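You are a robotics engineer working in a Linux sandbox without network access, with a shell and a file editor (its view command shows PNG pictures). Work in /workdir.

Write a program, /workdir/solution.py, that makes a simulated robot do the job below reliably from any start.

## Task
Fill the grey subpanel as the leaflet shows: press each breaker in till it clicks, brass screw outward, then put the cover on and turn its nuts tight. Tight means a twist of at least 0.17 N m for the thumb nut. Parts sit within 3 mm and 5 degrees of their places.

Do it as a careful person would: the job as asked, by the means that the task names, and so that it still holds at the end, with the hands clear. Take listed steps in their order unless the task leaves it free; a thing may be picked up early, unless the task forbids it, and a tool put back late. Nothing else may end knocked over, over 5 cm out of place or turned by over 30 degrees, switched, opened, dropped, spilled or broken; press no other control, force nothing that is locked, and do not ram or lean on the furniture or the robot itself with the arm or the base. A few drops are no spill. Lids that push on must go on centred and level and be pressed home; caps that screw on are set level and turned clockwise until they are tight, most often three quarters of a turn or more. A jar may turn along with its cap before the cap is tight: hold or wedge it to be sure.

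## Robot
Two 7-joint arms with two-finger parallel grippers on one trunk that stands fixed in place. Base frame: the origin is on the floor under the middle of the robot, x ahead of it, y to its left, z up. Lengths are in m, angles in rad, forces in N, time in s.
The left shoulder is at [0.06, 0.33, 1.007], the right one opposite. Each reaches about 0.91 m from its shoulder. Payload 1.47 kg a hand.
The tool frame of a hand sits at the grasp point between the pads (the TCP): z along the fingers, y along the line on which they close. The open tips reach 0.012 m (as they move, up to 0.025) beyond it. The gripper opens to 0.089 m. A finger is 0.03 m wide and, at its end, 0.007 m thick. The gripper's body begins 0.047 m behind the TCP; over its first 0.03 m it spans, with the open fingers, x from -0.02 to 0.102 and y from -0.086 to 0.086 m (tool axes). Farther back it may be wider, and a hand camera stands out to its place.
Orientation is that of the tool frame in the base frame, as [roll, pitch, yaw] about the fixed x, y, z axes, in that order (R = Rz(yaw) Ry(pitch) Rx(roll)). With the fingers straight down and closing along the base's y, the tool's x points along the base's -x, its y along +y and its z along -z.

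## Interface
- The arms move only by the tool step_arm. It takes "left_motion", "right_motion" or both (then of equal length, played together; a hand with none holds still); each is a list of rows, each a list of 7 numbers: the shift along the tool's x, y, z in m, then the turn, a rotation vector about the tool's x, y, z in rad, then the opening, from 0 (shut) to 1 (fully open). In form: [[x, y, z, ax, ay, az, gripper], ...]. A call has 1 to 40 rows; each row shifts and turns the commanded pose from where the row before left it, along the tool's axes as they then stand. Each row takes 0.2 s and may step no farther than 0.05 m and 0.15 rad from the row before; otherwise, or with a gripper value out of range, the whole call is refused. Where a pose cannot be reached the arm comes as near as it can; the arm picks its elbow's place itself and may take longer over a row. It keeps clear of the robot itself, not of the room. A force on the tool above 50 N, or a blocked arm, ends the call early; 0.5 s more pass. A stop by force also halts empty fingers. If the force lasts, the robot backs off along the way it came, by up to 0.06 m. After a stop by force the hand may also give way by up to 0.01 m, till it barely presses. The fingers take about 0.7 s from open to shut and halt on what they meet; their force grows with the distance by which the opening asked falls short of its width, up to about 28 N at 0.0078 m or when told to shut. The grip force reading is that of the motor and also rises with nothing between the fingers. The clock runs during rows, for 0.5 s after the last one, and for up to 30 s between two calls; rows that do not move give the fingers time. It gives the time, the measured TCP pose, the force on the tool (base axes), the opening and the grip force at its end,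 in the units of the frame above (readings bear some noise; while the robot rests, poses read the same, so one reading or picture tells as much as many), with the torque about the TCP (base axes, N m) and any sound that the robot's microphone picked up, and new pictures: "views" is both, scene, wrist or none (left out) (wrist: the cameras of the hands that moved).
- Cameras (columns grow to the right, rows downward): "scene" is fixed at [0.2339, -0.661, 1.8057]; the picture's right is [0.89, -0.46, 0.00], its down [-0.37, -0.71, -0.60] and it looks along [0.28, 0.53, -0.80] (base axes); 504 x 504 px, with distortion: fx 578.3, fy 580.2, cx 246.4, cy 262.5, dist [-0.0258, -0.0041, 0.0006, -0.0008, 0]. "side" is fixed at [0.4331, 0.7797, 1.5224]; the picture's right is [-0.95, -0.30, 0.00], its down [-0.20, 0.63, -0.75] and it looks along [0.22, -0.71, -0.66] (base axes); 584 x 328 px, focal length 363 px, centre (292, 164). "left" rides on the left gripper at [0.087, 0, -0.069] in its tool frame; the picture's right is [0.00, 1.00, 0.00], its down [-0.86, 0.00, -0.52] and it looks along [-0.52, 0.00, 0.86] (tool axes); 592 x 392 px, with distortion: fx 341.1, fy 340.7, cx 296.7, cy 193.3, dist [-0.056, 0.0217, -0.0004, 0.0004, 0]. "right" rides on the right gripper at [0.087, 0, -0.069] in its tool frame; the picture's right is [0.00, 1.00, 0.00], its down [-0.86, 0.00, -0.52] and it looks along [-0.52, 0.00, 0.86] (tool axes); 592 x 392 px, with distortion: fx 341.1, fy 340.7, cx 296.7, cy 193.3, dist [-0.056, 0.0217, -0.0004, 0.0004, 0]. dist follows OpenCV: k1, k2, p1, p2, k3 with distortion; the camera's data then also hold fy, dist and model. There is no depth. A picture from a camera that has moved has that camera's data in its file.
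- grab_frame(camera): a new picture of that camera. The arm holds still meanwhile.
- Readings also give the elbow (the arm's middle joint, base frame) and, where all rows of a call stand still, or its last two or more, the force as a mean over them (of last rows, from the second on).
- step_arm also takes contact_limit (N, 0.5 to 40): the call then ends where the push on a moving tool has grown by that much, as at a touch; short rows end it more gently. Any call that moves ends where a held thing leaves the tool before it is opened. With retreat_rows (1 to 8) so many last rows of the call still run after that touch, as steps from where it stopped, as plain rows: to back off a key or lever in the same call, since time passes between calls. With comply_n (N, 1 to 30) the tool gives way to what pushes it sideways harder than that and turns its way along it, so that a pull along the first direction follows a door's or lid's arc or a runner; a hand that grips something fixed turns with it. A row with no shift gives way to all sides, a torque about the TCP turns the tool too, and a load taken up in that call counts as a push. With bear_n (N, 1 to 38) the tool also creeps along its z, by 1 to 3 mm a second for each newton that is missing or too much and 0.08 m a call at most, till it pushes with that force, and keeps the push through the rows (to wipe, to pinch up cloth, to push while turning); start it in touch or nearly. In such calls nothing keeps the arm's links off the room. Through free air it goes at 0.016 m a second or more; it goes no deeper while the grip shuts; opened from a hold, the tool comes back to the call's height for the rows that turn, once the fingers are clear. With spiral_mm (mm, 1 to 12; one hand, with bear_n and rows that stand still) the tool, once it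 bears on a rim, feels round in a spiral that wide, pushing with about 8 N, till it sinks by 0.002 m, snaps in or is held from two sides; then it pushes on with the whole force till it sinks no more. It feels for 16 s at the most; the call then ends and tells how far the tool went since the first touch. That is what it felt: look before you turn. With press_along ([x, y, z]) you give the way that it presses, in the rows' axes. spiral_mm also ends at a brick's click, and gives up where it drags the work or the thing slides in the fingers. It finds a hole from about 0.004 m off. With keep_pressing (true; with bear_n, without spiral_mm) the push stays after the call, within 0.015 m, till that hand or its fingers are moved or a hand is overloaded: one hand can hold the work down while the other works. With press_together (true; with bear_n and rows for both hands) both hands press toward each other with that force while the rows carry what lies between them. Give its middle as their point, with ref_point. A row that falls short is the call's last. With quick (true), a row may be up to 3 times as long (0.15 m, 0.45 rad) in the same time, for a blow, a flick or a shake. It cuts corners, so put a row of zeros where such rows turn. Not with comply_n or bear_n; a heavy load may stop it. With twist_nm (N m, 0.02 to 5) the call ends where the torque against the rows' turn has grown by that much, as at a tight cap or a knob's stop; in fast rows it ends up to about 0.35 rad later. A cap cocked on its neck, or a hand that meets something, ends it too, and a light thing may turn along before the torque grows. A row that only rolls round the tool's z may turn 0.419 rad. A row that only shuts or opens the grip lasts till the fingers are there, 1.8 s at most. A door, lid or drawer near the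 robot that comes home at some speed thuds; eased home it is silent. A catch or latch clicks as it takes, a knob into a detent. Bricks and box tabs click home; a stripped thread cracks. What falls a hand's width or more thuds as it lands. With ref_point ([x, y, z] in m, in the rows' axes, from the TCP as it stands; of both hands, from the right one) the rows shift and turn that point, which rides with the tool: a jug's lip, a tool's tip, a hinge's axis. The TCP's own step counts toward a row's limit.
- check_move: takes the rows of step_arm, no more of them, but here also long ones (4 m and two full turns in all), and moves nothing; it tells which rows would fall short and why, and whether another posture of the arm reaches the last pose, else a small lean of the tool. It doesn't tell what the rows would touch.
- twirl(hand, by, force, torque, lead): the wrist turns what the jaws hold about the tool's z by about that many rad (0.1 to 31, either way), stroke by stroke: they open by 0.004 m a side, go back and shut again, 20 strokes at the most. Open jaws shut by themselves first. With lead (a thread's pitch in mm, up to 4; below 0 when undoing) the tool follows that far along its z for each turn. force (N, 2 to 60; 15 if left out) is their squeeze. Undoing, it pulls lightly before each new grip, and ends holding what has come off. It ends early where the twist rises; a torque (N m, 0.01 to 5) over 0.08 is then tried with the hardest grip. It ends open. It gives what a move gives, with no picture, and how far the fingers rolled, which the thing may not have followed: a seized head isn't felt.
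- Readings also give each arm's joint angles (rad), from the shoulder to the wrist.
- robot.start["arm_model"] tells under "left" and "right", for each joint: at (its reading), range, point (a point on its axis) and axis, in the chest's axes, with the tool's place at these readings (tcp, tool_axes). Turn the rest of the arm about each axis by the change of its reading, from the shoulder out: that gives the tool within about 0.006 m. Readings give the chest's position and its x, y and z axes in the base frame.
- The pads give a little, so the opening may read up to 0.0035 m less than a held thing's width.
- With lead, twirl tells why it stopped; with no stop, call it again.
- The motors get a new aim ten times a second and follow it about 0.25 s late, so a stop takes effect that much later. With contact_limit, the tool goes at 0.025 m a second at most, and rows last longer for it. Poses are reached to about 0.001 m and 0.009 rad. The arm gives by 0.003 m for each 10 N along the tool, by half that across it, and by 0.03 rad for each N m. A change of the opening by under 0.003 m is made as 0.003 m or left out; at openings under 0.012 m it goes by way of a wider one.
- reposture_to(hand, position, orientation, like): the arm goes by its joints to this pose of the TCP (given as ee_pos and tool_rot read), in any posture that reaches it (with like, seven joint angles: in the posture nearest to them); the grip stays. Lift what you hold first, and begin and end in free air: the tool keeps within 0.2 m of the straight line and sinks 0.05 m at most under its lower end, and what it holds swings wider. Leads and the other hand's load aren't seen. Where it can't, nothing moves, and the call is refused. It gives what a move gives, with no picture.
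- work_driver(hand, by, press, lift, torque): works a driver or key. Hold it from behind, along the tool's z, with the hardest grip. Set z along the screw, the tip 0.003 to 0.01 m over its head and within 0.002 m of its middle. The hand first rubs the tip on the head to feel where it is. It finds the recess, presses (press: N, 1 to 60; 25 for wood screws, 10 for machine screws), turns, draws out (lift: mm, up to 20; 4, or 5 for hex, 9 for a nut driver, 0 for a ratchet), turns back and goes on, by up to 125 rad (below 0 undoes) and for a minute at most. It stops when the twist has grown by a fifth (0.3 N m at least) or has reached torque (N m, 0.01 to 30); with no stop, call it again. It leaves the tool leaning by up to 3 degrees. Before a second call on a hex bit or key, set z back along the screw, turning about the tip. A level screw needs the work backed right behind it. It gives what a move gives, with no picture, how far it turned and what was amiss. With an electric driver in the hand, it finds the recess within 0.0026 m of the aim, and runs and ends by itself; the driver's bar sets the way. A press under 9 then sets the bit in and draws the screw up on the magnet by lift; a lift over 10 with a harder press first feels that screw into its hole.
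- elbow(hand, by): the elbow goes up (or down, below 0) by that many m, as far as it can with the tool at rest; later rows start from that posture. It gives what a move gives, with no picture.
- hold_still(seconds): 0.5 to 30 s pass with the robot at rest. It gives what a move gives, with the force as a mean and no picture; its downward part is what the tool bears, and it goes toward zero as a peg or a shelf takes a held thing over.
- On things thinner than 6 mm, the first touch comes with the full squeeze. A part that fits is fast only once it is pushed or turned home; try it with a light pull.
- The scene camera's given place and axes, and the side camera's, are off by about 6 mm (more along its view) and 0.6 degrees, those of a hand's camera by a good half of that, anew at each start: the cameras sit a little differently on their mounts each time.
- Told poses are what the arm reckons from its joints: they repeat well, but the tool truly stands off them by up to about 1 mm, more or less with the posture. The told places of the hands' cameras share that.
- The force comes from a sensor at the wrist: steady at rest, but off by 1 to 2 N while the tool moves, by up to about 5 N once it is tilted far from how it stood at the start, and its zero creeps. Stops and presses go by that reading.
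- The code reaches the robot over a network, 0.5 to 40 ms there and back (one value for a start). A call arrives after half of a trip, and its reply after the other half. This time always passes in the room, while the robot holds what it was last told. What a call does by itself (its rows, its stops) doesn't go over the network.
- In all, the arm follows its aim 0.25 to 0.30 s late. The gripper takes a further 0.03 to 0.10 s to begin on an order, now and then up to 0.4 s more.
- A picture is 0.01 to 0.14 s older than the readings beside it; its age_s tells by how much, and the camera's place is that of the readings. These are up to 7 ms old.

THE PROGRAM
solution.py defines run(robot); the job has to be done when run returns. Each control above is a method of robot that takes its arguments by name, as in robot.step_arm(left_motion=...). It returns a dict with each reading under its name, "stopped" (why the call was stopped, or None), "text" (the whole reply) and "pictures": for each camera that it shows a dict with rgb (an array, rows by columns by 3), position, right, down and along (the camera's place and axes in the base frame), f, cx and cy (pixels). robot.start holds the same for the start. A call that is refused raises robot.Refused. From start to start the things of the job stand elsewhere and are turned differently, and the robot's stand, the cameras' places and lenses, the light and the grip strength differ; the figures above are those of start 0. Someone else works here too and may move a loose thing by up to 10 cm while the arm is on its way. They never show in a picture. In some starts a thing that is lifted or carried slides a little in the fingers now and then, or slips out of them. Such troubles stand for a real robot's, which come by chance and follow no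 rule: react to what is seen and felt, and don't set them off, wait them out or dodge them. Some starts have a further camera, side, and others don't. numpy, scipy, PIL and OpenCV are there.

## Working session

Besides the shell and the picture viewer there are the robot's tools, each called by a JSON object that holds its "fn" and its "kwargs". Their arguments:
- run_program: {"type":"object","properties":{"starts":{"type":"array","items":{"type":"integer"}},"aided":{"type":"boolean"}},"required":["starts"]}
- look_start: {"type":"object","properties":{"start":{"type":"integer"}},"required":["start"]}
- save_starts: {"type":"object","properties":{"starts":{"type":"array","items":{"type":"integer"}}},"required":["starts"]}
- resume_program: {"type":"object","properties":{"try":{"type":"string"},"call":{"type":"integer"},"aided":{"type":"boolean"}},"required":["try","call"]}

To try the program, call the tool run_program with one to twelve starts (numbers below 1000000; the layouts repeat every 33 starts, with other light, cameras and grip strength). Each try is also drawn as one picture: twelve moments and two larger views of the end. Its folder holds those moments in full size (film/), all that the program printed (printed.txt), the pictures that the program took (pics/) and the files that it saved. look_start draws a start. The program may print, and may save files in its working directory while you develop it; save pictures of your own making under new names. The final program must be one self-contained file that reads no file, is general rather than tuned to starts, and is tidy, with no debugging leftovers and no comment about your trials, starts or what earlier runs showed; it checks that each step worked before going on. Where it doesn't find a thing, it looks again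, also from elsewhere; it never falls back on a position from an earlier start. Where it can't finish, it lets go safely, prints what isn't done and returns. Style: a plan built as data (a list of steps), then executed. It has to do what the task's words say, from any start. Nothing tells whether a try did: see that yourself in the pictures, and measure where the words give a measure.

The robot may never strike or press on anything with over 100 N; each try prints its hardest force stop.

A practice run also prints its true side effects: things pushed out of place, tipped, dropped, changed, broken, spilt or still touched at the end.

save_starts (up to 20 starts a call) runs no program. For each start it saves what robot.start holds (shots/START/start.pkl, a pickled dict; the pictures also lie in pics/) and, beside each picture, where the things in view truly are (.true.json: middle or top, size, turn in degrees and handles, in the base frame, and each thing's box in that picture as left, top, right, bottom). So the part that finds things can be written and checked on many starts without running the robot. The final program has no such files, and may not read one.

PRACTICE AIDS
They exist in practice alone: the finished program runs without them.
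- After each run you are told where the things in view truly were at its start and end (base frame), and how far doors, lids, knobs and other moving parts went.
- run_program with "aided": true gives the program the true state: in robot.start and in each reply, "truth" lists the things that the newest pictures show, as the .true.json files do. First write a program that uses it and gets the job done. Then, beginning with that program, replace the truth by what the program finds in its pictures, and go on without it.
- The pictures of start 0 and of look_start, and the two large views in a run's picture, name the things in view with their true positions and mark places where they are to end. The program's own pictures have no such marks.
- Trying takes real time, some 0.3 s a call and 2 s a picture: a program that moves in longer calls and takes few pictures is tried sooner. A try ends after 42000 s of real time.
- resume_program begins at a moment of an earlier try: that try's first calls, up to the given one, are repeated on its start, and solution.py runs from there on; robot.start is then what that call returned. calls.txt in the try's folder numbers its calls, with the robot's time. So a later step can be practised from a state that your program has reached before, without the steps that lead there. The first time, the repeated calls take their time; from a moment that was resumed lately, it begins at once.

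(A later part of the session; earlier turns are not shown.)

```bash
cd /workdir && wc -l src/* && cat src/a_geometry.py && cat build.sh
```

```text
  372 src/a_geometry.py
  297 src/b_vision.py
  203 src/c_scene.py
  246 src/d_arm.py
  237 src/e_planner.py
  409 src/f_job.py
 1764 total
"""Fill the subpanel as its leaflet shows, put the cover on and turn the thumb nuts tight.

Every thing is a few convex solids. The hand cameras are calibrated on the panel, things are found and
followed by fitting their edges to the pictures, and grasps are chosen by reach and clearance. The job is
the list PLAN; each step is carried out, checked and, if need be, put right before the next one begins.
"""
import copy
import itertools
from collections import Counter
from dataclasses import dataclass
from functools import cache, cached_property

import cv2
import numpy as np
from numpy.linalg import inv, norm
from scipy.spatial import ConvexHull, Delaunay
from scipy.spatial.transform import Rotation

MM = 0.001
X, Y, Z = np.eye(3)


# ---------------------------------------------------------------- poses (4 x 4, metres and degrees)

def shift(*xyz):
    pose = np.eye(4)
    pose[:3, 3] = np.ravel(xyz)
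    return pose


def spin(axis, degrees=1.0):
    pose = np.eye(4)
    pose[:3, :3] = Rotation.from_rotvec(np.radians(degrees) * np.asarray(axis)).as_matrix()
    return pose


def up(pose, height):
    return shift(0, 0, height) @ pose


def place(pose, points):
    """Points of a frame as seen from outside; a stack of poses gives a stack of them."""
    if pose.ndim > 2:
        return points @ pose[:, :3, :3].transpose(0, 2, 1) + pose[:, None, :3, 3]
    return np.asarray(points) @ pose[:3, :3].T + pose[:3, 3]


def nudge(pose, step, pivot):
    """Shift a pose by step[:3] and turn it about the pivot by step[3:] (radians)."""
    return shift(pivot + step[:3]) @ spin(np.degrees(step[3:])) @ shift(-pivot) @ pose


def offset(pose, goal, point=(0, 0, 0)):
    """The shift of a point and the turn (radians) that take a pose to the goal."""
    turn = Rotation.from_matrix(goal[:3, :3] @ pose[:3, :3].T).as_rotvec()
    return np.r_[place(goal, point) - place(pose, point), turn]


def close(pose, goal, distance, degrees, point=(0, 0, 0)):
    miss = offset(pose, goal, point)
    return norm(miss[:3]) < distance and norm(miss[3:]) < np.radians(degrees)


def upward(tools):
    """The steepest direction between the pads of a tool pose, scaled to rise by one."""
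    way = Z - tools[..., 2:3, 1] * tools[..., :3, 1]
    return way / way[..., 2:]


def drawn_back(tool, height):
    return shift(upward(tool) * height) @ tool


def tilt(poses):
    """The angle between the z axis and straight up."""
    return np.degrees(np.arccos(np.clip(poses[..., 2, 2], -1, 1)))


def grid(*axes):
    return np.array(list(itertools.product(*map(np.atleast_1d, axes))), float)


# ---------------------------------------------------------------- shapes (given in millimetres)

# Colour of a surface: mean and spread of log(red / green), log(blue / green) and log(brightness).
TINTS = {
    "red": ((0.82, -0.13, 4.5), (0.27, 0.16, 1.5)),
    "blue": ((-0.30, 0.36, 4.5), (0.17, 0.17, 1.5)),
    "green": ((-0.43, -0.39, 4.4), (0.16, 0.16, 1.5)),
    "white": ((0.04, -0.09, 5.35), (0.10, 0.13, 0.65)),
    "black": ((0.05, -0.07, 3.9), (0.09, 0.13, 0.6)),
    "grey": ((0.02, -0.05, 5.1), (0.09, 0.13, 0.6)),
    "brass": ((0.20, -0.75, 4.5), (0.17, 0.30, 1.3)),
    "copper": ((0.55, -0.50, 4.8), (0.17, 0.25, 1.0)),
    "orange": ((0.70, -0.65, 4.8), (0.25, 0.30, 1.2)),
}
GAZES = Rotation.random(300, random_state=1).apply(Z)


def box(xs, ys, zs, bevel=0):
    """A box whose top edges may be bevelled."""
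    if not bevel:
        return grid(xs, ys, zs)
    inset = np.array([bevel, -bevel])
    return np.vstack([grid(xs, ys, (zs[0], zs[1] - bevel)), grid(xs + inset, ys + inset, zs[1])])


def ring(x, y, radius, zs, sides=12):
    angles = np.arange(sides) * 2 * np.pi / sides
    return np.array([(x + radius * np.cos(a), y + radius * np.sin(a), z) for a in angles for z in np.atleast_1d(zs)])


def both(half):
    return np.array([-half, half])


class Shape:
    """Convex solids and flat marks on them, with sample points on their edges and probes of their colours."""

    def __init__(self, solids, marks=(), probes=(), step=3, round_=False):
        self.round = round_
        hulls = [ConvexHull(solid * MM) for solid in solids]
        faces = [np.unique(hull.equations.round(6), axis=0) for hull in hulls]
        self.planes = np.array([np.resize(f, (max(map(len, faces)), 4)) for f in faces])
        self.solids = [solid * MM for solid in solids]
        self.corners = np.vstack(self.solids)
        self.centre = (self.corners.min(0) + self.corners.max(0)) / 2
        self.radius = norm(self.corners - self.centre, axis=1).max()

        lines = []
        for hull in hulls:
            for i, k in itertools.product(range(len(hull.simplices)), range(3)):
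                j = hull.neighbors[i, k]
                normals = hull.equations[[i, j], :3]
                if j > i and normals[0] @ normals[1] < 0.995:
                    lines.append((*hull.points[np.delete(hull.simplices[i], k)], normals))
        for mark in marks:
            outline = mark[ConvexHull(mark[:, :2]).vertices] * MM
            lines += [(a, b, np.array([Z, -Z])) for a, b in zip(outline, np.roll(outline, 1, 0))]
        samples = []
        for a, b, normals in lines:
            length = norm(b - a)
            if length > 4 * MM or abs(b - a)[2] < 1e-6:
                count = max(1, round(length / (step * MM)))
                samples += [(a + (b - a) * (k + 0.5) / count, (b - a) / length, normals) for k in range(count)]
        points, tangents, normals = map(np.array, zip(*samples))
        seam = (normals[..., 2].max(1) > 0.99) & (self.depth(points + 0.3 * MM * (normals.sum(1) - 2 * Z)) > 0)
        real = (self.depth(points) < 0.1 * MM) & ~(seam & (np.abs(normals[..., 2]).min(1) < 0.01))
        self.points, self.tangents, self.normals = points[real], tangents[real], normals[real]
        self.sharp = np.einsum("ij,ij->i", self.normals[:, 0], self.normals[:, 1]) < 0.8
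        self.probes = np.vstack([np.zeros((0, 3))] + [p for _, p in probes]) * MM
        self.tints = np.array([list(TINTS).index(name) for name, p in probes for _ in p], int)

    def depth(self, points):
        """How deep each point lies in the shape; below zero outside."""
        return -(np.tensordot(points, self.planes[..., :3], (-1, -1)) + self.planes[..., 3]).max(-1).min(-1)

    def hides(self, points, eye):
        start = np.tensordot(points, self.planes[..., :3], (-1, -1)) + self.planes[..., 3] + 0.1 * MM
        slope = self.planes[..., :3] @ eye + self.planes[..., 3] + 0.1 * MM - start
        cut = -start / np.where(np.abs(slope) < 1e-12, 1e-12, slope)
        enter = np.where(slope < 0, cut, 0).max(-1).clip(min=0)
        leave = np.where(slope >= 0, cut, 1).min(-1).clip(max=1)
        return (enter < leave).any(-1)

    def shows(self, eye, which=slice(None)):
        """Which edge samples make an edge for an eye in the shape's own frame."""
        points = self.points[which]
        facing = np.einsum("ijk,ik->ij", self.normals[which], eye - points) > 0
        return np.where(self.sharp[which], facing.any(1), facing[:, 0] != facing[:, 1]) & ~self.hides(points, eye)

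    @cached_property
    def sketch(self):
        """A few edge samples and the probes, and which of them show along each of the GAZES."""
        eyes = self.centre + 0.25 * GAZES
        some = np.random.default_rng(0).permutation(len(self.points))[:int(120 + 1000 * self.radius)]
        shown = np.array([np.r_[self.shows(eye, some), ~self.hides(self.probes, eye)] for eye in eyes])
        points = np.vstack([self.points[some], self.probes]) - self.centre
        return points.astype(np.float32), self.tangents[some].astype(np.float32), shown


PITCH = 25.4
NOSE_TOP = 64.2
RIM = 62.5
PANEL_HALF = np.array([0.110, 0.135])
STUD_TOP = 76.7
STUDS = grid(both(95), both(120), 0)
COVER_THICK = 3
NUT_TOP = 15


def breaker_shape(tint, poles):
    """Origin under the middle, x toward the brass screw."""
    half = poles * PITCH / 2 - 0.25
    middles = (np.arange(poles) - (poles - 1) / 2) * PITCH
    across = both(half - 6)
    solids = [np.vstack([box((-22, 38), y + both(10.6), (2.4, 15)), grid((-19.6, 35.6), y + both(8.2), 0)])
              for y in middles]
    solids += [box(both(38), both(half), (15, 50.8)),
               box(both(20), both(half - 0.25), (50.8, NOSE_TOP), 1.5),
               box((4.5, 11.5), both(half - 6.05), (65.3, 70.8), 1.3)]
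    probes = [(tint, grid((-33, -25), across, 51)), (tint, grid((-17, 1, 16), across, NOSE_TOP)),
              (tint, grid((-30, -10, 10, 30), both(half), (22, 44))), (tint, grid(both(10), both(half), 57)),
              (tint, grid(both(38), across, (20, 46))), (tint, grid(-30, across, 15)),
              (tint, grid(-30 + both(2), middles, 51)),
              ("black", grid(8, across * (0.2 + 0.3 * poles), 70.8)), ("black", grid(8, both(half - 6.05), 67.5)),
              ("black", grid((-14, 8, 30), both(half - 1.85), 7)), ("black", grid((-14, 8, 30), across, 0)),
              ("brass", grid(30 + both(2), middles, 52))]
    return Shape(solids, [ring(30, y, 3.4, 52, 12) for y in middles], probes)


def panel_shape():
    """Origin under the middle, the cable gland on the +y wall."""
    slots = (np.arange(8) - 3.5) * PITCH
    solids = [box(both(110), both(135), (0, 10)), box(both(15.1), both(102.9), (0, 22.6))]
    for side in (-1, 1):
        xs = side * np.array([15, 79])
        for y in (np.arange(9) - 4) * PITCH:
            solids.append(np.vstack([grid(xs, y + both(1.76), (0, 18.5)), grid(xs, y, 22.6)]))
        solids += [box(side * np.array([78, 84.1]), both(103.9), (0, 21)),
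                   box(side * np.array([107, 110]), both(135), (0, RIM)),
                   box(both(109.7), side * np.array([132, 135]), (0, RIM))]
    for x, y, _ in STUDS:
        solids += [box(np.sign(x) * np.array([83, 109]), np.sign(y) * np.array([108, 134]), (RIM - 3, RIM)),
                   ring(x, y, 3, (RIM, STUD_TOP))]
    solids.append(ring(0, 35, 16, (135, 156))[:, [0, 2, 1]])
    probes = [("copper", grid(both(8), slots, 22.6)), ("black", grid(0, slots[1:] - PITCH / 2, 22.6)),
              ("orange", grid((-5, 0, 5), (144, 147, 150, 153), 51)), ("grey", grid(both(87), both(112), RIM))]
    return Shape(solids, [grid(both(15.1), y + both(6.4), 22.6) for y in slots], probes, step=6)


def cover_shape():
    """Origin under the middle of the plate, the yellow label at -x."""
    plate = (0, COVER_THICK)
    solids = [box(both(18.3), both(135), plate), box(both(6), both(42), (15.4, 27), 1.5)]
    for side in (-1, 1):
        solids += [box(side * np.array([60.3, 110]), both(135), plate),
                   box(both(110), side * np.array([102.2, 135]), plate),
                   box(both(5), side * np.array([30, 40]), (COVER_THICK, 16))]
    marks = [ring(x, y, 4.1, COVER_THICK) for x, y, _ in STUDS] + [grid((-97, -75), both(55.1), COVER_THICK)]
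    probes = [("grey", grid((-103, -68, -13, 13, 68, 103), (-110, -70, 70, 110), COVER_THICK)),
              ("grey", grid((70, 85, 100), (-40, 0, 40), COVER_THICK)), ("black", grid(0, (-30, -10, 10, 30), 27)),
              ("brass", grid((-94, -78), np.linspace(-50, 50, 6), COVER_THICK))]
    return Shape(solids, marks, probes, step=5)


def nut_shape():
    """Origin under the middle; a knurled wheel on a collar."""
    probes = [("brass", ring(0, 0, 8, (5, NUT_TOP), 6)), ("brass", ring(0, 0, 10.5, 10, 6)),
              ("brass", ring(0, 0, 5.2, 0, 3)), ("brass", ring(0, 0, 7, 2.5, 6))]
    solids = [ring(0, 0, 10.55, (5, NUT_TOP), 24), ring(0, 0, 7, (0, 5), 24)]
    return Shape(solids, [ring(0, 0, 3.3, z) for z in (0, NUT_TOP)], probes, round_=True)


def pads_shape():
    """The finger tips, fully open, in the tool's frame."""
    return Shape([box((-14.3, 15.7), side * np.array([44.4, 51.4]), (-18, 11)) for side in (-1, 1)], step=1.5)


POLES = {"main": 2, "double": 2, "red": 1, "blue": 1, "white": 1}
SHAPES = {kind: breaker_shape({"main": "black", "double": "green"}.get(kind, kind), poles)
          for kind, poles in POLES.items()}
SHAPES.update(panel=panel_shape(), cover=cover_shape(), nut=nut_shape(), pads=pads_shape())
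UPRIGHT = np.eye(4)
TOPPLED = {kind: [spin(X, 90), spin(X, -90), spin(Y, 90), spin(Y, -90), spin(Y, 195)] for kind in POLES}
TOPPLED.update(nut=[spin(X, 55), spin(X, 90), spin(X, 180)], cover=[])


@dataclass(eq=False)
class Thing:
    kind: str
    pose: np.ndarray
    fitted: bool = False
    held: bool = False

    @property
    def shape(self):
        return SHAPES[self.kind]

    @property
    def centre(self):
        return place(self.pose, self.shape.centre)

    @property
    def points(self):
        return place(self.pose, self.shape.points)

    def depth(self, points):
        return self.shape.depth(place(inv(self.pose), points))


class Terrain:
    """The height of the bench and of what stands on it, on a millimetre grid, once all is moved by tipping."""
    CORNER, CELLS = np.array([0.25, -0.75]), np.array([800, 1500])

    def __init__(self, level, things, tipping=UPRIGHT):
        self.level = level
        x, y = (corner + np.arange(count, dtype=np.float32) * MM for corner, count in zip(self.CORNER, self.CELLS))
        a, b, c, d = inv(tipping)[2]
        self.tops = {0: np.float32(np.add.outer(level - d - a * x, -b * y) / c)}
        for thing in things:
            pose = tipping @ thing.pose
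            for solid, planes in zip(thing.shape.solids, thing.shape.planes):
                cells = np.array(self.cells(place(pose, solid)))
                patch = tuple(slice(low, high + 1) for low, high in zip(cells.min(1), cells.max(1)))
                x, y = np.mgrid[patch][..., None] * MM + self.CORNER[:, None, None, None]
                a, b, c, d = (planes @ inv(pose)).T
                c = np.where(np.abs(c) < 1e-9, 1e-9, c)
                z = -(a * x + b * y + d) / c
                top, bottom = z[..., c > 0].min(-1), z[..., c < 0].max(-1)
                self.tops[0][patch] = np.maximum(self.tops[0][patch], np.where(top >= bottom, top, 0))

    def cells(self, points):
        return tuple(((points[..., k] - self.CORNER[k]) / MM + 0.5).astype(int).clip(0, self.CELLS[k] - 1)
                     for k in range(2))

    def height(self, points, berth):
        """The greatest height within so many millimetres of each point."""
        if berth not in self.tops:
            disc = cv2.getStructuringElement(cv2.MORPH_ELLIPSE, (2 * berth + 1,) * 2)
            self.tops[berth] = cv2.dilate(self.tops[0], disc)
        return self.tops[berth][self.cells(points)]

    def bare(self, points, berth):
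        return self.height(points, berth) < self.level + MM

    def room(self, tools, openings):
        """How far the hand could come straight down from each of these poses."""
        room = np.zeros(len(tools))
        millimetres = np.rint(np.broadcast_to(openings, len(tools)) / MM).astype(int)
        for opening in np.unique(millimetres):
            which = millimetres == opening
            tips, rest = (place(tools[which], points) for points in hand_points(opening))
            room[which] = np.minimum((tips[..., 2] - self.height(tips, 1)).min(1),
                                     (rest[..., 2] - self.height(rest, 7)).min(1) - 3 * MM)
        return room


# ---------------------------------------------------------------- the gripper

FULLY_OPEN = 0.0888
CAMERA = np.array([0.087, 0, -0.069])
GAZE_LEAN = 31
GAZE = place(spin(Y, -GAZE_LEAN), Z)
DOWN = spin(X, 180)
PAD_HALF = 0.015


def tip(width):
    """How far the finger tips reach beyond the TCP at an opening."""
    return 0.025 - 0.013 * (max(width - 0.014, 0) / 0.075) ** 2.3


def finger_boxes(width):
    """Pad, backing, knuckle and link of both fingers, as ranges along the tool's axes."""
    parts = [(15, (0, 7), (0, 42)), (9, (0, 13), (9, 50)), (12, (3, 22), (37, 70)), (12, (8, 45), (52, 72))]
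    return [(both(half) * MM, side * (width / 2 + np.array(out) * MM), tip(width) - np.array(back) * MM)
            for side in (-1, 1) for half, out, back in parts]


@cache
def hand_points(millimetres):
    """Points on the finger tips, and on the rest of the hand with its camera and wrist, at an opening."""
    def skin(boxes, step):
        clouds = [grid(*(np.linspace(a, b, int(abs(b - a) / step) + 2) for a, b in ranges)) for ranges in boxes]
        return np.vstack([c[((c == c.min(0)) | (c == c.max(0))).any(1)] for c in clouds])

    boxes = finger_boxes(millimetres * MM)
    body = skin([((-0.02, 0.102), both(0.086), (-0.047, -0.077))], 0.014)
    wrist = ring(0, 0, 55, np.arange(-260, -76, 26), 18) * MM
    stroke = tip((millimetres - 9) * MM) - tip(millimetres * MM)
    return skin(boxes[0:2] + boxes[4:6], 0.004) + stroke * Z, np.vstack([skin(boxes[2:4] + boxes[6:8], 0.01), body, wrist])
#!/bin/bash
# usage: build.sh [dev files...]
cd /workdir; cat src/[a-z]_*.py "$@" > solution.py; python -m py_compile solution.py
```

```bash
cd /workdir && cat src/b_vision.py
```

```text
# ---------------------------------------------------------------- vision

BINS = 8
NOWHERE = np.zeros((0, 3, 3)), np.zeros((0, 3))

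# How far a pose may be expected to shift (m) and turn (rad) in a fit, axis by axis.
FLAT = np.array([0.01, 0.01, 0.0006, 0.002, 0.002, 0.2])
LEVEL = np.array([0.01, 0.01, 0.01, 0.002, 0.002, 0.2])
FREE = np.array([0.01, 0.01, 0.01, 0.2, 0.2, 0.2])
FIXED = np.array([0.001, 0.001, 0.0005, 0.002, 0.002, 0.004])
HELD = np.array([0.002, 0.0005, 0.0003, 0.006, 0.008, 0.004])
SLIDING = np.array([0.01, 0.0006, 0.01, 0.008, 0.2, 0.004])
SIDEWAYS = np.array([0.002, 0.005, 0.002, 0.0001, 0.0001, 0.0001])


class View:
    """An undistorted picture of a hand camera. The mount, shared by its pictures, corrects the told pose."""

    def __init__(self, picture, mount, tool, width, camera=None):
        self.mount, self.tool, self.camera = mount, tool, camera
        self.told = shift(picture["position"])
        axes = np.array([picture[name] for name in ("right", "down", "along")]).T
        self.told[:3, :3] = Rotation.from_matrix(axes).as_matrix()
        self.focal = np.array([picture["f"], picture.get("fy", picture["f"])])
        self.middle = np.array([picture["cx"], picture["cy"]])
        lens = np.array([[self.focal[0], 0, self.middle[0]], [0, self.focal[1], self.middle[1]], [0, 0, 1]])
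        rgb = np.asarray(picture["rgb"], np.float32)
        self.size = np.array(rgb.shape[1::-1])
        maps = cv2.initUndistortRectifyMap(lens, np.array(picture.get("dist", np.zeros(5)), float), None, lens,
                                           tuple(self.size), cv2.CV_32FC1)
        rgb = cv2.remap(rgb, *maps, cv2.INTER_CUBIC, borderMode=cv2.BORDER_REPLICATE)
        self.rgb = cv2.GaussianBlur(rgb.clip(0, 255), (0, 0), 0.6)
        self.fingers = [place(tool, grid(*ranges)) for ranges in finger_boxes(width)]

    @property
    def pose(self):
        return self.told @ self.mount

    @property
    def eye(self):
        return self.pose[:3, 3]

    def project(self, points):
        local = place(inv(self.pose), points)
        return local[..., :2] / local[..., 2:].clip(min=0.01) * self.focal + self.middle

    def pixels(self, uv):
        u, v = np.moveaxis((uv + 0.5).clip(0, self.size - 1).astype(int), -1, 0)
        return v, u

    @cached_property
    def clear(self):
        """The pixels that show neither the fingers nor the picture's border."""
        mask = np.zeros(self.rgb.shape[:2], np.uint8)
        mask[1:-1, 1:-1] = 1
        for corners in self.fingers:
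            cv2.fillConvexPoly(mask, cv2.convexHull(self.project(corners).astype(np.int32)), 0)
        return cv2.erode(mask, np.ones((7, 7))) > 0

    @cached_property
    def tints(self):
        """For each tint, how well each pixel agrees with it (0 to 1); polished brass may also glare."""
        red, green, blue = np.moveaxis(np.log(self.rgb + 8), -1, 0)
        colour = np.dstack([red - green, blue - green, np.log(self.rgb.mean(-1) + 8)])
        agree = {name: np.exp(-(((colour - np.float32(mean)) / np.float32(spread)) ** 2).sum(-1) ** 2 / 8)
                 for name, (mean, spread) in TINTS.items()}
        agree["brass"] = np.maximum(agree["brass"], 0.8 * (self.rgb[..., :2].min(-1) > 235))
        return np.array(list(agree.values()), np.float16)

    @cached_property
    def gaps(self):
        """For each direction, how many pixels away the nearest edge of that direction is."""
        level = cv2.GaussianBlur(100 * np.log(self.rgb + 30), (0, 0), 0.8)
        dx, dy = (cv2.Sobel(level, cv2.CV_32F, *order) for order in ((1, 0), (0, 1)))
        edges = cv2.Canny(dx.astype(np.int16), dy.astype(np.int16), 12, 24, L2gradient=True) > 0
        along = np.arctan2(2 * (dx * dy).sum(-1), (dx ** 2 - dy ** 2).sum(-1)) / 2 + np.pi / 2
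        apart = (along * BINS / np.pi - np.arange(BINS)[:, None, None] + BINS / 2) % BINS - BINS / 2
        return np.array([cv2.distanceTransform(np.uint8(~edges | (np.abs(a) > 0.8)), cv2.DIST_L2, 3).clip(max=99)
                         for a in apart], np.float16)

    def sees(self, points, others=()):
        seen = self.clear[self.pixels(self.project(points))]
        rays = points - self.eye
        for other in others:
            middle = other.centre - self.eye
            along = (rays @ middle / (rays ** 2).sum(1)).clip(0, 1)
            near = seen & (norm(rays * along[:, None] - middle, axis=1) < other.shape.radius)
            if near.any():
                back = inv(other.pose)
                seen[near] = ~other.shape.hides(place(back, points[near]), place(back, self.eye))
        return seen

    def match(self, thing, others, reach):
        """Look across each visible edge sample of a thing for the picture's edge.

        Gives the samples (in the thing's frame), their normals in the picture, the found edges' places
        along those normals, and a weight that is zero where nothing was found.
        """
        shape = thing.shape
        which = np.flatnonzero(shape.shows(place(inv(thing.pose), self.eye)))
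        which = which[self.sees(place(thing.pose, shape.points[which]), [o for o in others if o is not thing])]
        points = shape.points[which]
        if not len(which):
            return points, np.zeros((0, 2)), np.zeros(0), np.zeros(0)
        uv = self.project(place(thing.pose, points))
        along = self.project(place(thing.pose, points + 1e-4 * shape.tangents[which])) - uv
        along /= norm(along, axis=1, keepdims=True) + 1e-12
        normal = along[:, ::-1] * [1, -1]
        steps = np.arange(-reach - 1, reach + 1.01, 0.5)
        profile = 0
        for aside in (-1.5, 0, 1.5):
            at = np.float32((uv + aside * along)[:, None] + normal[:, None] * steps[:, None])
            profile += cv2.remap(self.rgb, at[..., 0], at[..., 1], cv2.INTER_CUBIC, borderMode=cv2.BORDER_REPLICATE)
        slope = norm(profile[:, 2:] - profile[:, :-2], axis=2) / 3
        before, here, after, steps = slope[:, :-2], slope[:, 1:-1], slope[:, 2:], steps[2:-2]
        contrast = here / (profile[:, 2:-2].mean(2) / 3 + 60) * ((here >= after) & (here > before))
        best = np.arange(len(uv)), (np.sqrt(contrast) * np.exp(-(steps / reach) ** 2)).argmax(1)
        bend = np.minimum(before[best] - 2 * here[best] + after[best], -1e-6)
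        found = steps[best[1]] + (0.25 * (before[best] - after[best]) / bend).clip(-0.25, 0.25)
        weight = np.where(contrast[best] > 0.025, (contrast[best] / 0.12).clip(max=1), 0)
        return points, normal, (normal * uv).sum(1) + found, weight

    def misfit(self, pose, match):
        """The matched points, their misses in pixels, and how those grow as the points shift."""
        points, normal, found, _ = match
        points = place(pose, points)
        local = place(inv(self.pose), points)
        across = normal * self.focal / local[:, 2:]
        slope = np.c_[across, -(across * local[:, :2]).sum(1) / local[:, 2]] @ self.pose[:3, :3].T
        return points, (self.project(points) * normal).sum(1) - found, slope


def refine(thing, views, others=(), give=FLAT, axes=np.eye(3), reaches=(5, 3, 2, 1.5), riders=(), mounts=()):
    """Fit a thing's pose to the pictures' edges, along with what rides on it and the given camera mounts."""
    stiffness = np.diag(np.r_[give, np.tile([0.005] * 3 + [0.006] * 3, len(mounts))] ** -2.0)
    frame = np.kron(np.eye(2), axes)
    stiffness[:6, :6] = frame @ stiffness[:6, :6] @ frame.T
    first, group = thing.pose, [thing, *riders]
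    for reach in reaches:
        matches = [(part, view, view.match(part, others, reach)) for part in group for view in views]
        for _ in range(3):
            moved = [offset(first, thing.pose, thing.shape.centre)] + [offset(np.eye(4), m) for m in mounts]
            normal, pull, pivot = stiffness.copy(), stiffness @ np.concatenate(moved), thing.centre
            for part, view, match in matches:
                points, miss, slope = view.misfit(part.pose, match)
                rows = np.c_[slope, np.cross(points - pivot, slope)]
                for mount in mounts:
                    own = np.c_[slope @ view.pose[:3, :3], np.cross(points - view.eye, slope) @ view.pose[:3, :3]]
                    rows = np.c_[rows, -own * (mount is view.mount)]
                weight = match[3] / (1 + (miss / max(0.4, reach / 3)) ** 2)
                normal += rows.T @ (weight[:, None] * rows)
                pull += rows.T @ (weight * miss)
            steps = -np.linalg.solve(normal, pull).reshape(-1, 6)
            for part in group:
                part.pose = nudge(part.pose, steps[0], pivot)
            for mount, step in zip(mounts, steps[1:]):
                mount[:] = mount @ nudge(np.eye(4), step, np.zeros(3))
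    return thing


def off_centre(view):
    """How far to the side of the told TCP a picture shows the middle between the open pads."""
    whole = copy.copy(view)
    whole.clear = np.ones_like(view.clear)
    pads = refine(Thing("pads", view.tool), [whole], (), SIDEWAYS, view.tool[:3, :3], (8, 6, 4, 3, 2))
    return (inv(view.tool) @ pads.pose)[1, 3]


def evidence(thing, views, others=()):
    """The shares of a thing's visible edges and colours that the pictures confirm, and the share in view."""
    edges, colours = [], []
    probes = place(thing.pose, thing.shape.probes)
    for view in views:
        match = view.match(thing, others, 2.5)
        edges.append((match[3] > 0) & (np.abs(view.misfit(thing.pose, match)[1]) < 1.2))
        seen = view.sees(probes, [thing, *others])
        colours.append(view.tints[(thing.shape.tints[seen], *view.pixels(view.project(probes[seen])))])
    edges, colours = np.concatenate(edges), np.concatenate(colours).astype(float)
    return edges.sum() / max(len(edges), 1), colours.sum() / max(len(colours), 1), len(edges) / len(thing.shape.points)


def fit_score(thing, views, others):
    """How much of the pictures a thing's pose explains; for choosing among poses of one thing."""
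    total = 0
    probes = place(thing.pose, thing.shape.probes)
    for view in views:
        match = view.match(thing, others, 2.5)
        total += ((match[3] > 0) / (1 + view.misfit(thing.pose, match)[1] ** 2) - 0.45).sum()
        seen = view.sees(probes, [thing, *others])
        total += 4 * (view.tints[(thing.shape.tints[seen], *view.pixels(view.project(probes[seen])))] - 0.5).sum()
    return total


def rate(shape, turns, centres, views, slack):
    """Score many poses of a shape at once by the edges and colours that they would explain."""
    if len(turns) > 2000:
        parts = np.array_split(np.arange(len(turns)), len(turns) // 2000 + 1)
        return np.concatenate([rate(shape, turns[k], centres[k], views, slack) for k in parts])
    points, tangents, shown = shape.sketch
    count = len(tangents)
    total = np.zeros(len(turns))
    for view in views:
        near = np.flatnonzero((np.abs(view.project(centres) - view.middle) < 0.6 * view.size).all(1))
        axes = np.float32(turns[near].transpose(0, 2, 1) @ view.pose[:3, :3])
        origin = np.float32(place(inv(view.pose), centres[near]))
        local = points @ axes + origin[:, None]
        depth = local[..., 2:].clip(min=0.02)
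        ray = local[..., :2] / depth
        v, u = view.pixels(ray * np.float32(view.focal) + np.float32(view.middle))
        seen = shown[(np.einsum("hij,hj->hi", axes, -origin) @ GAZES.T).argmax(1)] & view.clear[v, u]
        along = tangents @ axes
        along = along[..., :2] - ray[:, :count] * along[..., 2:]
        bins = np.rint(np.arctan2(along[..., 1], along[..., 0]) * (BINS / np.pi)).astype(int) % BINS
        gap = view.gaps[bins, v[:, :count], u[:, :count]] * depth[:, :count, 0] / np.float32(view.focal[0] * slack)
        total[near] += (seen[:, :count] * (1 / (1 + gap ** 2) - 0.45)).sum(1)
        total[near] += 2 * (seen[:, count:] * (view.tints[shape.tints, v[:, count:], u[:, count:]] - 0.5)).sum(1)
    return total


def search(kind, turns, centres, views, give=FLAT, axes=np.eye(3), keep=30):
    """The most promising poses of a kind near the given ones, best first."""
    shape, chance = SHAPES[kind], np.random.default_rng(0)
    scale = max(1, shape.radius / 0.1)
    order = np.argsort(-rate(shape, turns, centres, views, 4 * MM * scale))[:3000]
    chosen = []
    while len(order) and len(chosen) < keep:
        chosen.append(order[0])
        alike = np.einsum("hij,ij,j->h", turns[order], turns[order[0]], 3 * Z if shape.round else np.ones(3)) > 2.8
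        order = order[~alike | (norm(centres[order] - centres[order[0]], axis=1) > 0.012 * scale)]
    if not chosen:
        return []
    turns, centres = turns[chosen], centres[chosen]
    for size in np.geomspace(4 * MM * scale, 0.7 * MM, 9):
        spread = np.repeat([size, size / shape.radius], 3) * (give >= 0.01)
        steps = chance.normal(size=(len(turns), 50, 6)) * spread * (np.arange(50) > 0)[:, None]
        steps = steps @ np.kron(np.eye(2), axes.T)
        turned = Rotation.from_rotvec(steps[..., 3:].reshape(-1, 3)).as_matrix() @ turns.repeat(50, 0)
        shifted = (centres[:, None] + steps[..., :3]).reshape(-1, 3)
        scores = rate(shape, turned, shifted, views, size + 0.7 * MM).reshape(-1, 50)
        best = scores.argmax(1) + 50 * np.arange(len(turns))
        turns, centres, scores = turned[best], shifted[best], scores.max(1)
    found = []
    for k in np.argsort(-scores)[:(scores > 0).sum()]:
        pose = shift(centres[k])
        pose[:3, :3] = turns[k]
        found.append(Thing(kind, pose @ shift(-shape.centre)))
    return found


def best_of(guesses, views, others, give, axes=np.eye(3)):
    """Refine the guesses and give the best. Edges leave its tilt in doubt, so nearby tilts are tried too."""
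    def choose(things):
        return max((refine(Thing(t.kind, t.pose), views, others, give, axes) for t in things),
                   key=lambda thing: fit_score(thing, views, others))

    best = choose(guesses)
    top = best.points[best.points[:, 2] > best.centre[2]].mean(0)
    steps = [np.r_[0, 0, 0, axes[:, k] * angle] for k in range(2) if give[3 + k] >= 0.01 for angle in both(0.055)]
    return choose([best, *(Thing(best.kind, nudge(best.pose, step, top)) for step in steps)]) if steps else best


def fit_near(thing, views, others, give, axes=np.eye(3)):
    found = search(thing.kind, *around(thing, give, axes), views, give, axes, keep=6)
    return best_of([thing, *found], views, others, give, axes)


def colour_votes(kind, centres, views):
    """For each centre, by how much the pictures show the kind's main colour all round it."""
    shape, votes = SHAPES[kind], np.zeros(len(centres))
    tint = np.bincount(shape.tints).argmax()
    for view in views if len(centres) else ():
        at = view.pixels(view.project(centres))
        size = 1 + int(0.3 * shape.radius * view.focal[0] / np.median(norm(centres - view.eye, axis=1)))
        near = cv2.dilate(cv2.blur(np.float32(view.tints[tint]), (size, size)), np.ones((7, 7)))
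        votes += view.clear[at] * (near[at] - 0.3)
    return votes


def lying(kind, attitudes, spots, views):
    """Turns and centres of a kind that rests on these points, in these attitudes and any heading."""
    shape, turns, centres = SHAPES[kind], [NOWHERE[0]], [NOWHERE[1]]
    for attitude in attitudes:
        there = spots - Z * place(attitude, shape.corners - shape.centre)[:, 2].min()
        there = there[colour_votes(kind, there, views) > 0] if shape.radius < 0.1 else there
        step = 360 if shape.round and abs(attitude[2, 2]) > 0.9 else 15 if shape.radius < 0.1 else 10
        for angle in range(0, 360, step):
            turns.append(np.broadcast_to((spin(Z, angle) @ attitude)[:3, :3], (len(there), 3, 3)))
            centres.append(there)
    return np.concatenate(turns), np.concatenate(centres)


def around(thing, give, axes=np.eye(3), count=1500):
    """Turns and centres scattered about a thing's pose, beginning with that pose."""
    spread = give * (give >= 0.01) * np.linspace(0, 1, count)[:, None]
    steps = np.random.default_rng(0).normal(size=(count, 6)) * spread
    steps = steps @ np.kron(np.eye(2), axes.T)
    return Rotation.from_rotvec(steps[:, 3:]).as_matrix() @ thing.pose[:3, :3], thing.centre + steps[:, :3]
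```

```bash
cd /workdir && cat src/c_scene.py
```

```text
# ---------------------------------------------------------------- what is where

BENCH_HEIGHT = 0.74
BENCH = grid(np.arange(0.48, 0.9, 0.006), np.arange(-0.55, 0.55, 0.006))
BATTENS = 0.014

# The share of a thing's edges that the pictures must confirm.
SURE, FOUND, FOLLOWED = 0.7, 0.6, 0.5


class Setback(Exception):
    """Something went wrong in a way that a new look and a new attempt may put right."""


class Scene:
    """The panel and the parts, as far as the pictures have shown them."""

    def __init__(self, stock):
        self.stock, self.things, self.lost = stock, [], {}
        self.level = BENCH_HEIGHT
        self.panel, self.datums = None, {}
        self.chance = np.random.default_rng(0)

    def others(self, thing):
        return [other for other in self.things if other is not thing]

    def loose(self, kind=None):
        return [thing for thing in self.things if not (thing.fitted or thing.held) and kind in (None, thing.kind)]

    def missing(self):
        return self.stock - Counter(thing.kind for thing in self.things)

    def forget(self, thing):
        if thing in self.things:
            self.things.remove(thing)
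            self.lost[thing.kind] = thing

    def on_panel(self, thing):
        return (np.abs(place(inv(self.panel.pose), thing.centre)[:2]) < PANEL_HALF).all()

    def terrain(self, without=None, tipping=UPRIGHT):
        return Terrain(self.level, self.others(without), tipping)

    # The panel

    def find_panel(self, views):
        """Search the bench for the panel, then make sure that it is not whole slots off."""
        spots = np.c_[BENCH, np.full(len(BENCH), self.level)][::5]
        rough = search("panel", *lying("panel", [UPRIGHT], spots, views), views, LEVEL, keep=15)
        if not rough:
            raise Setback("the panel is not to be seen")
        poses = np.array([rough[0].pose @ shift(0, slots * PITCH * MM, 0) @ spin(Z, turn)
                          for slots, turn in grid(np.arange(-5, 6), (0, 180))])
        found = search("panel", poses[:, :3, :3], place(poses, SHAPES["panel"].centre[None])[:, 0], views, LEVEL)
        self.panel = best_of(found[:4] + rough[:1], views, (), LEVEL)
        self.panel.fitted = True
        self.things, self.datums = [self.panel], {}

    def calibrate(self, views):
        """Fit one camera's mount and the panel together. The panel then gives the bench's height."""
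        refine(self.panel, views, give=LEVEL, reaches=(14, 12, 10, 8, 7, 6, 5, 4, 3, 2, 1.5), mounts=[views[0].mount])
        if not self.datums:
            twin = Thing("panel", self.panel.pose @ spin(Z, 180))
            self.panel.pose = best_of([self.panel, twin], views, (), LEVEL).pose
        if evidence(self.panel, views)[0] < 0.74:
            raise Setback("the pictures of the panel do not agree")
        self.datums[views[0].camera] = self.panel.pose
        self.level = np.mean([datum[2, 3] for datum in self.datums.values()])

    def sight_panel(self, view):
        """Take the panel and what is fitted to it as this view shows them, which cancels the arm's own error."""
        back = self.datums[view.camera] @ inv(self.panel.pose)
        riders = [thing for thing in self.others(self.panel) if thing.fitted]
        for thing in (self.panel, *riders):
            thing.pose = back @ thing.pose
        refine(self.panel, [view], self.things, FIXED, reaches=(5, 3.5, 2.5, 1.5), riders=riders)

    def sight_cover(self, view):
        """See where the cover lies within its play on the studs."""
        cover = next(thing for thing in self.things if thing.kind == "cover")
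        seat, cover.fitted = inv(self.panel.pose) @ cover.pose, False
        self.sight_panel(view)
        cover.pose, cover.fitted = self.panel.pose @ seat, True
        refine(cover, [view], self.things, FLAT * [1, 1, 0.1, 0.1, 0.1, 1], reaches=(3, 2, 1.5))

    # Known things

    def follow(self, thing, views, give=FLAT):
        """Fit a thing anew near where it was. Tells whether it is still there."""
        others = self.others(thing)
        best = fit_near(thing, views, others, give)
        there = trust(best, views, others) > FOLLOWED and not crowded(best, others)
        if there:
            thing.pose = best.pose
        return there

    def follow_held(self, thing, view):
        """A held thing sits as it did, give or take a little, unless the picture clearly says that it slid."""
        others, axes = self.others(thing), (view.tool @ spin(Y, -GAZE_LEAN))[:3, :3]
        refine(thing, [view], others, HELD, axes)
        slid = fit_near(thing, [view], others, SLIDING, axes)
        gain = fit_score(slid, [view], others) - fit_score(thing, [view], others)
        if gain > 8 and trust(slid, [view], others) > FOLLOWED:
            thing.pose = slid.pose

    def review(self, views):
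        """Bring the loose things in view up to date, and forget those that are gone."""
        for thing in self.loose():
            edges, _, seen = evidence(thing, views, self.others(thing))
            if seen > 0.2 and edges < SURE and not self.follow(thing, views) and edges < FOLLOWED:
                self.forget(thing)

    # Missing things

    def discover(self, views, spots, thorough):
        """Look for the missing things over these spots: upright, and if thorough then in any pose."""
        ways = [self.standing, self.toppled, self.where_lost, self.tumbled] if thorough else [self.standing]
        for kind in self.missing():
            wanted = 0
            while self.missing()[kind] not in (0, wanted):
                wanted = self.missing()[kind]
                guesses = [guess for way in ways for guess in self.guesses(kind, views, *way(kind, spots, views))]
                for _, guess, least in sorted(guesses, key=lambda guess: -guess[0]):
                    if self.missing()[kind] and self.credible(guess, views, least):
                        self.things.append(guess)

    def guesses(self, kind, views, turns, centres, give):
        """The best poses near these, either way round. One that lies flat is likelier than one that leans."""
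        free = ~inside(centres, [thing for thing in self.things if thing.shape.radius < 0.1], 3 * MM)
        for guess in search(kind, turns[free], centres[free], views, give)[:4 * self.missing()[kind] + 2]:
            if not crowded(guess, self.things):
                turn = spin(X, 180) if guess.shape.round else spin(Z, 180)
                twin = Thing(kind, guess.pose @ shift(guess.shape.centre) @ turn @ shift(-guess.shape.centre))
                best = best_of([guess, twin], views, self.things, give)
                score = fit_score(best, views, self.things)
                yield (0.85 * score, best, SURE) if give is FREE else (score, best, FOUND)

    def credible(self, thing, views, least):
        """Whether more pictures than one bear a thing out, and it neither floats nor lies within another."""
        if crowded(thing, self.things) or trust(thing, views, self.things) < least:
            return False
        trusts = [trust(thing, [view], self.things) for view in views]
        points = thing.points
        gap = (points[:, 2] - self.terrain().height(points, 4)).min() - (BATTENS + 0.006) * (thing.kind == "cover")
        sunk = inside(points, self.things, -3 * MM) | (points[:, 2] < self.level - 3 * MM)
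        return np.sort(trusts)[-min(2, np.count_nonzero(trusts))] > FOLLOWED and gap < 0.004 and sunk.mean() < 0.03

    def ground(self, spots):
        """The spots, each at the height of the bench or of the panel or cover there."""
        return np.c_[spots, Terrain(self.level, [t for t in self.things if t.shape.radius > 0.1]).height(spots, 2)]

    def standing(self, kind, spots, views):
        spots = self.ground(spots)
        if kind == "cover":
            return *lying(kind, [UPRIGHT], spots[::5] + BATTENS * Z, views), LEVEL
        if kind == "nut":
            studs = [place(self.panel.pose, (STUDS + (RIM + COVER_THICK + z) * Z) * MM) for z in (0, 3, 6)]
            spots = np.vstack([spots, *studs])
        return *lying(kind, [UPRIGHT], spots, views), FLAT

    def toppled(self, kind, spots, views):
        return *lying(kind, TOPPLED[kind], self.ground(spots), views), FLAT

    def where_lost(self, kind, spots, views):
        if kind not in self.lost:
            return *NOWHERE, FREE
        spread = np.repeat([0.01 + 0.25 * SHAPES[kind].radius, 0.35], 3)
        return *around(self.lost[kind], spread, count=30000), FREE

    def tumbled(self, kind, spots, views):
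        if kind == "cover":
            return *NOWHERE, FREE
        shape = SHAPES[kind]
        heights = np.arange(0.008, 0.14, 0.006)
        centres = np.c_[np.repeat(spots, len(heights), 0), np.tile(heights + self.level, len(spots))]
        centres = centres[centres[:, 2] < self.terrain().height(centres, int(shape.radius / MM)) + shape.radius]
        centres = centres[colour_votes(kind, centres, views) > 0]
        centres = centres[~inside(centres, self.things, 0.2 * shape.radius)]
        centres = centres[np.argsort(-colour_votes(kind, centres, views))[:1500]]
        if not len(centres):
            return *NOWHERE, FREE
        count = 20000 if shape.round else 250000
        turns = Rotation.random(count, random_state=self.chance).as_matrix()
        return turns, centres[(len(centres) * self.chance.random(count) ** 2).astype(int)], FREE


def trust(thing, views, others):
    edges, colours, seen = evidence(thing, views, others)
    return min(edges, colours + 0.25) if seen > 0.1 else 0


def inside(points, things, margin=2 * MM):
    within = np.zeros(len(points), bool)
    for thing in things:
        near = norm(points - thing.centre, axis=1) < thing.shape.radius
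        within[near] |= thing.depth(points[near]) > -margin
    return within


def crowded(thing, others):
    return inside(thing.centre[None], [other for other in others if other.kind != "panel"])[0]
```

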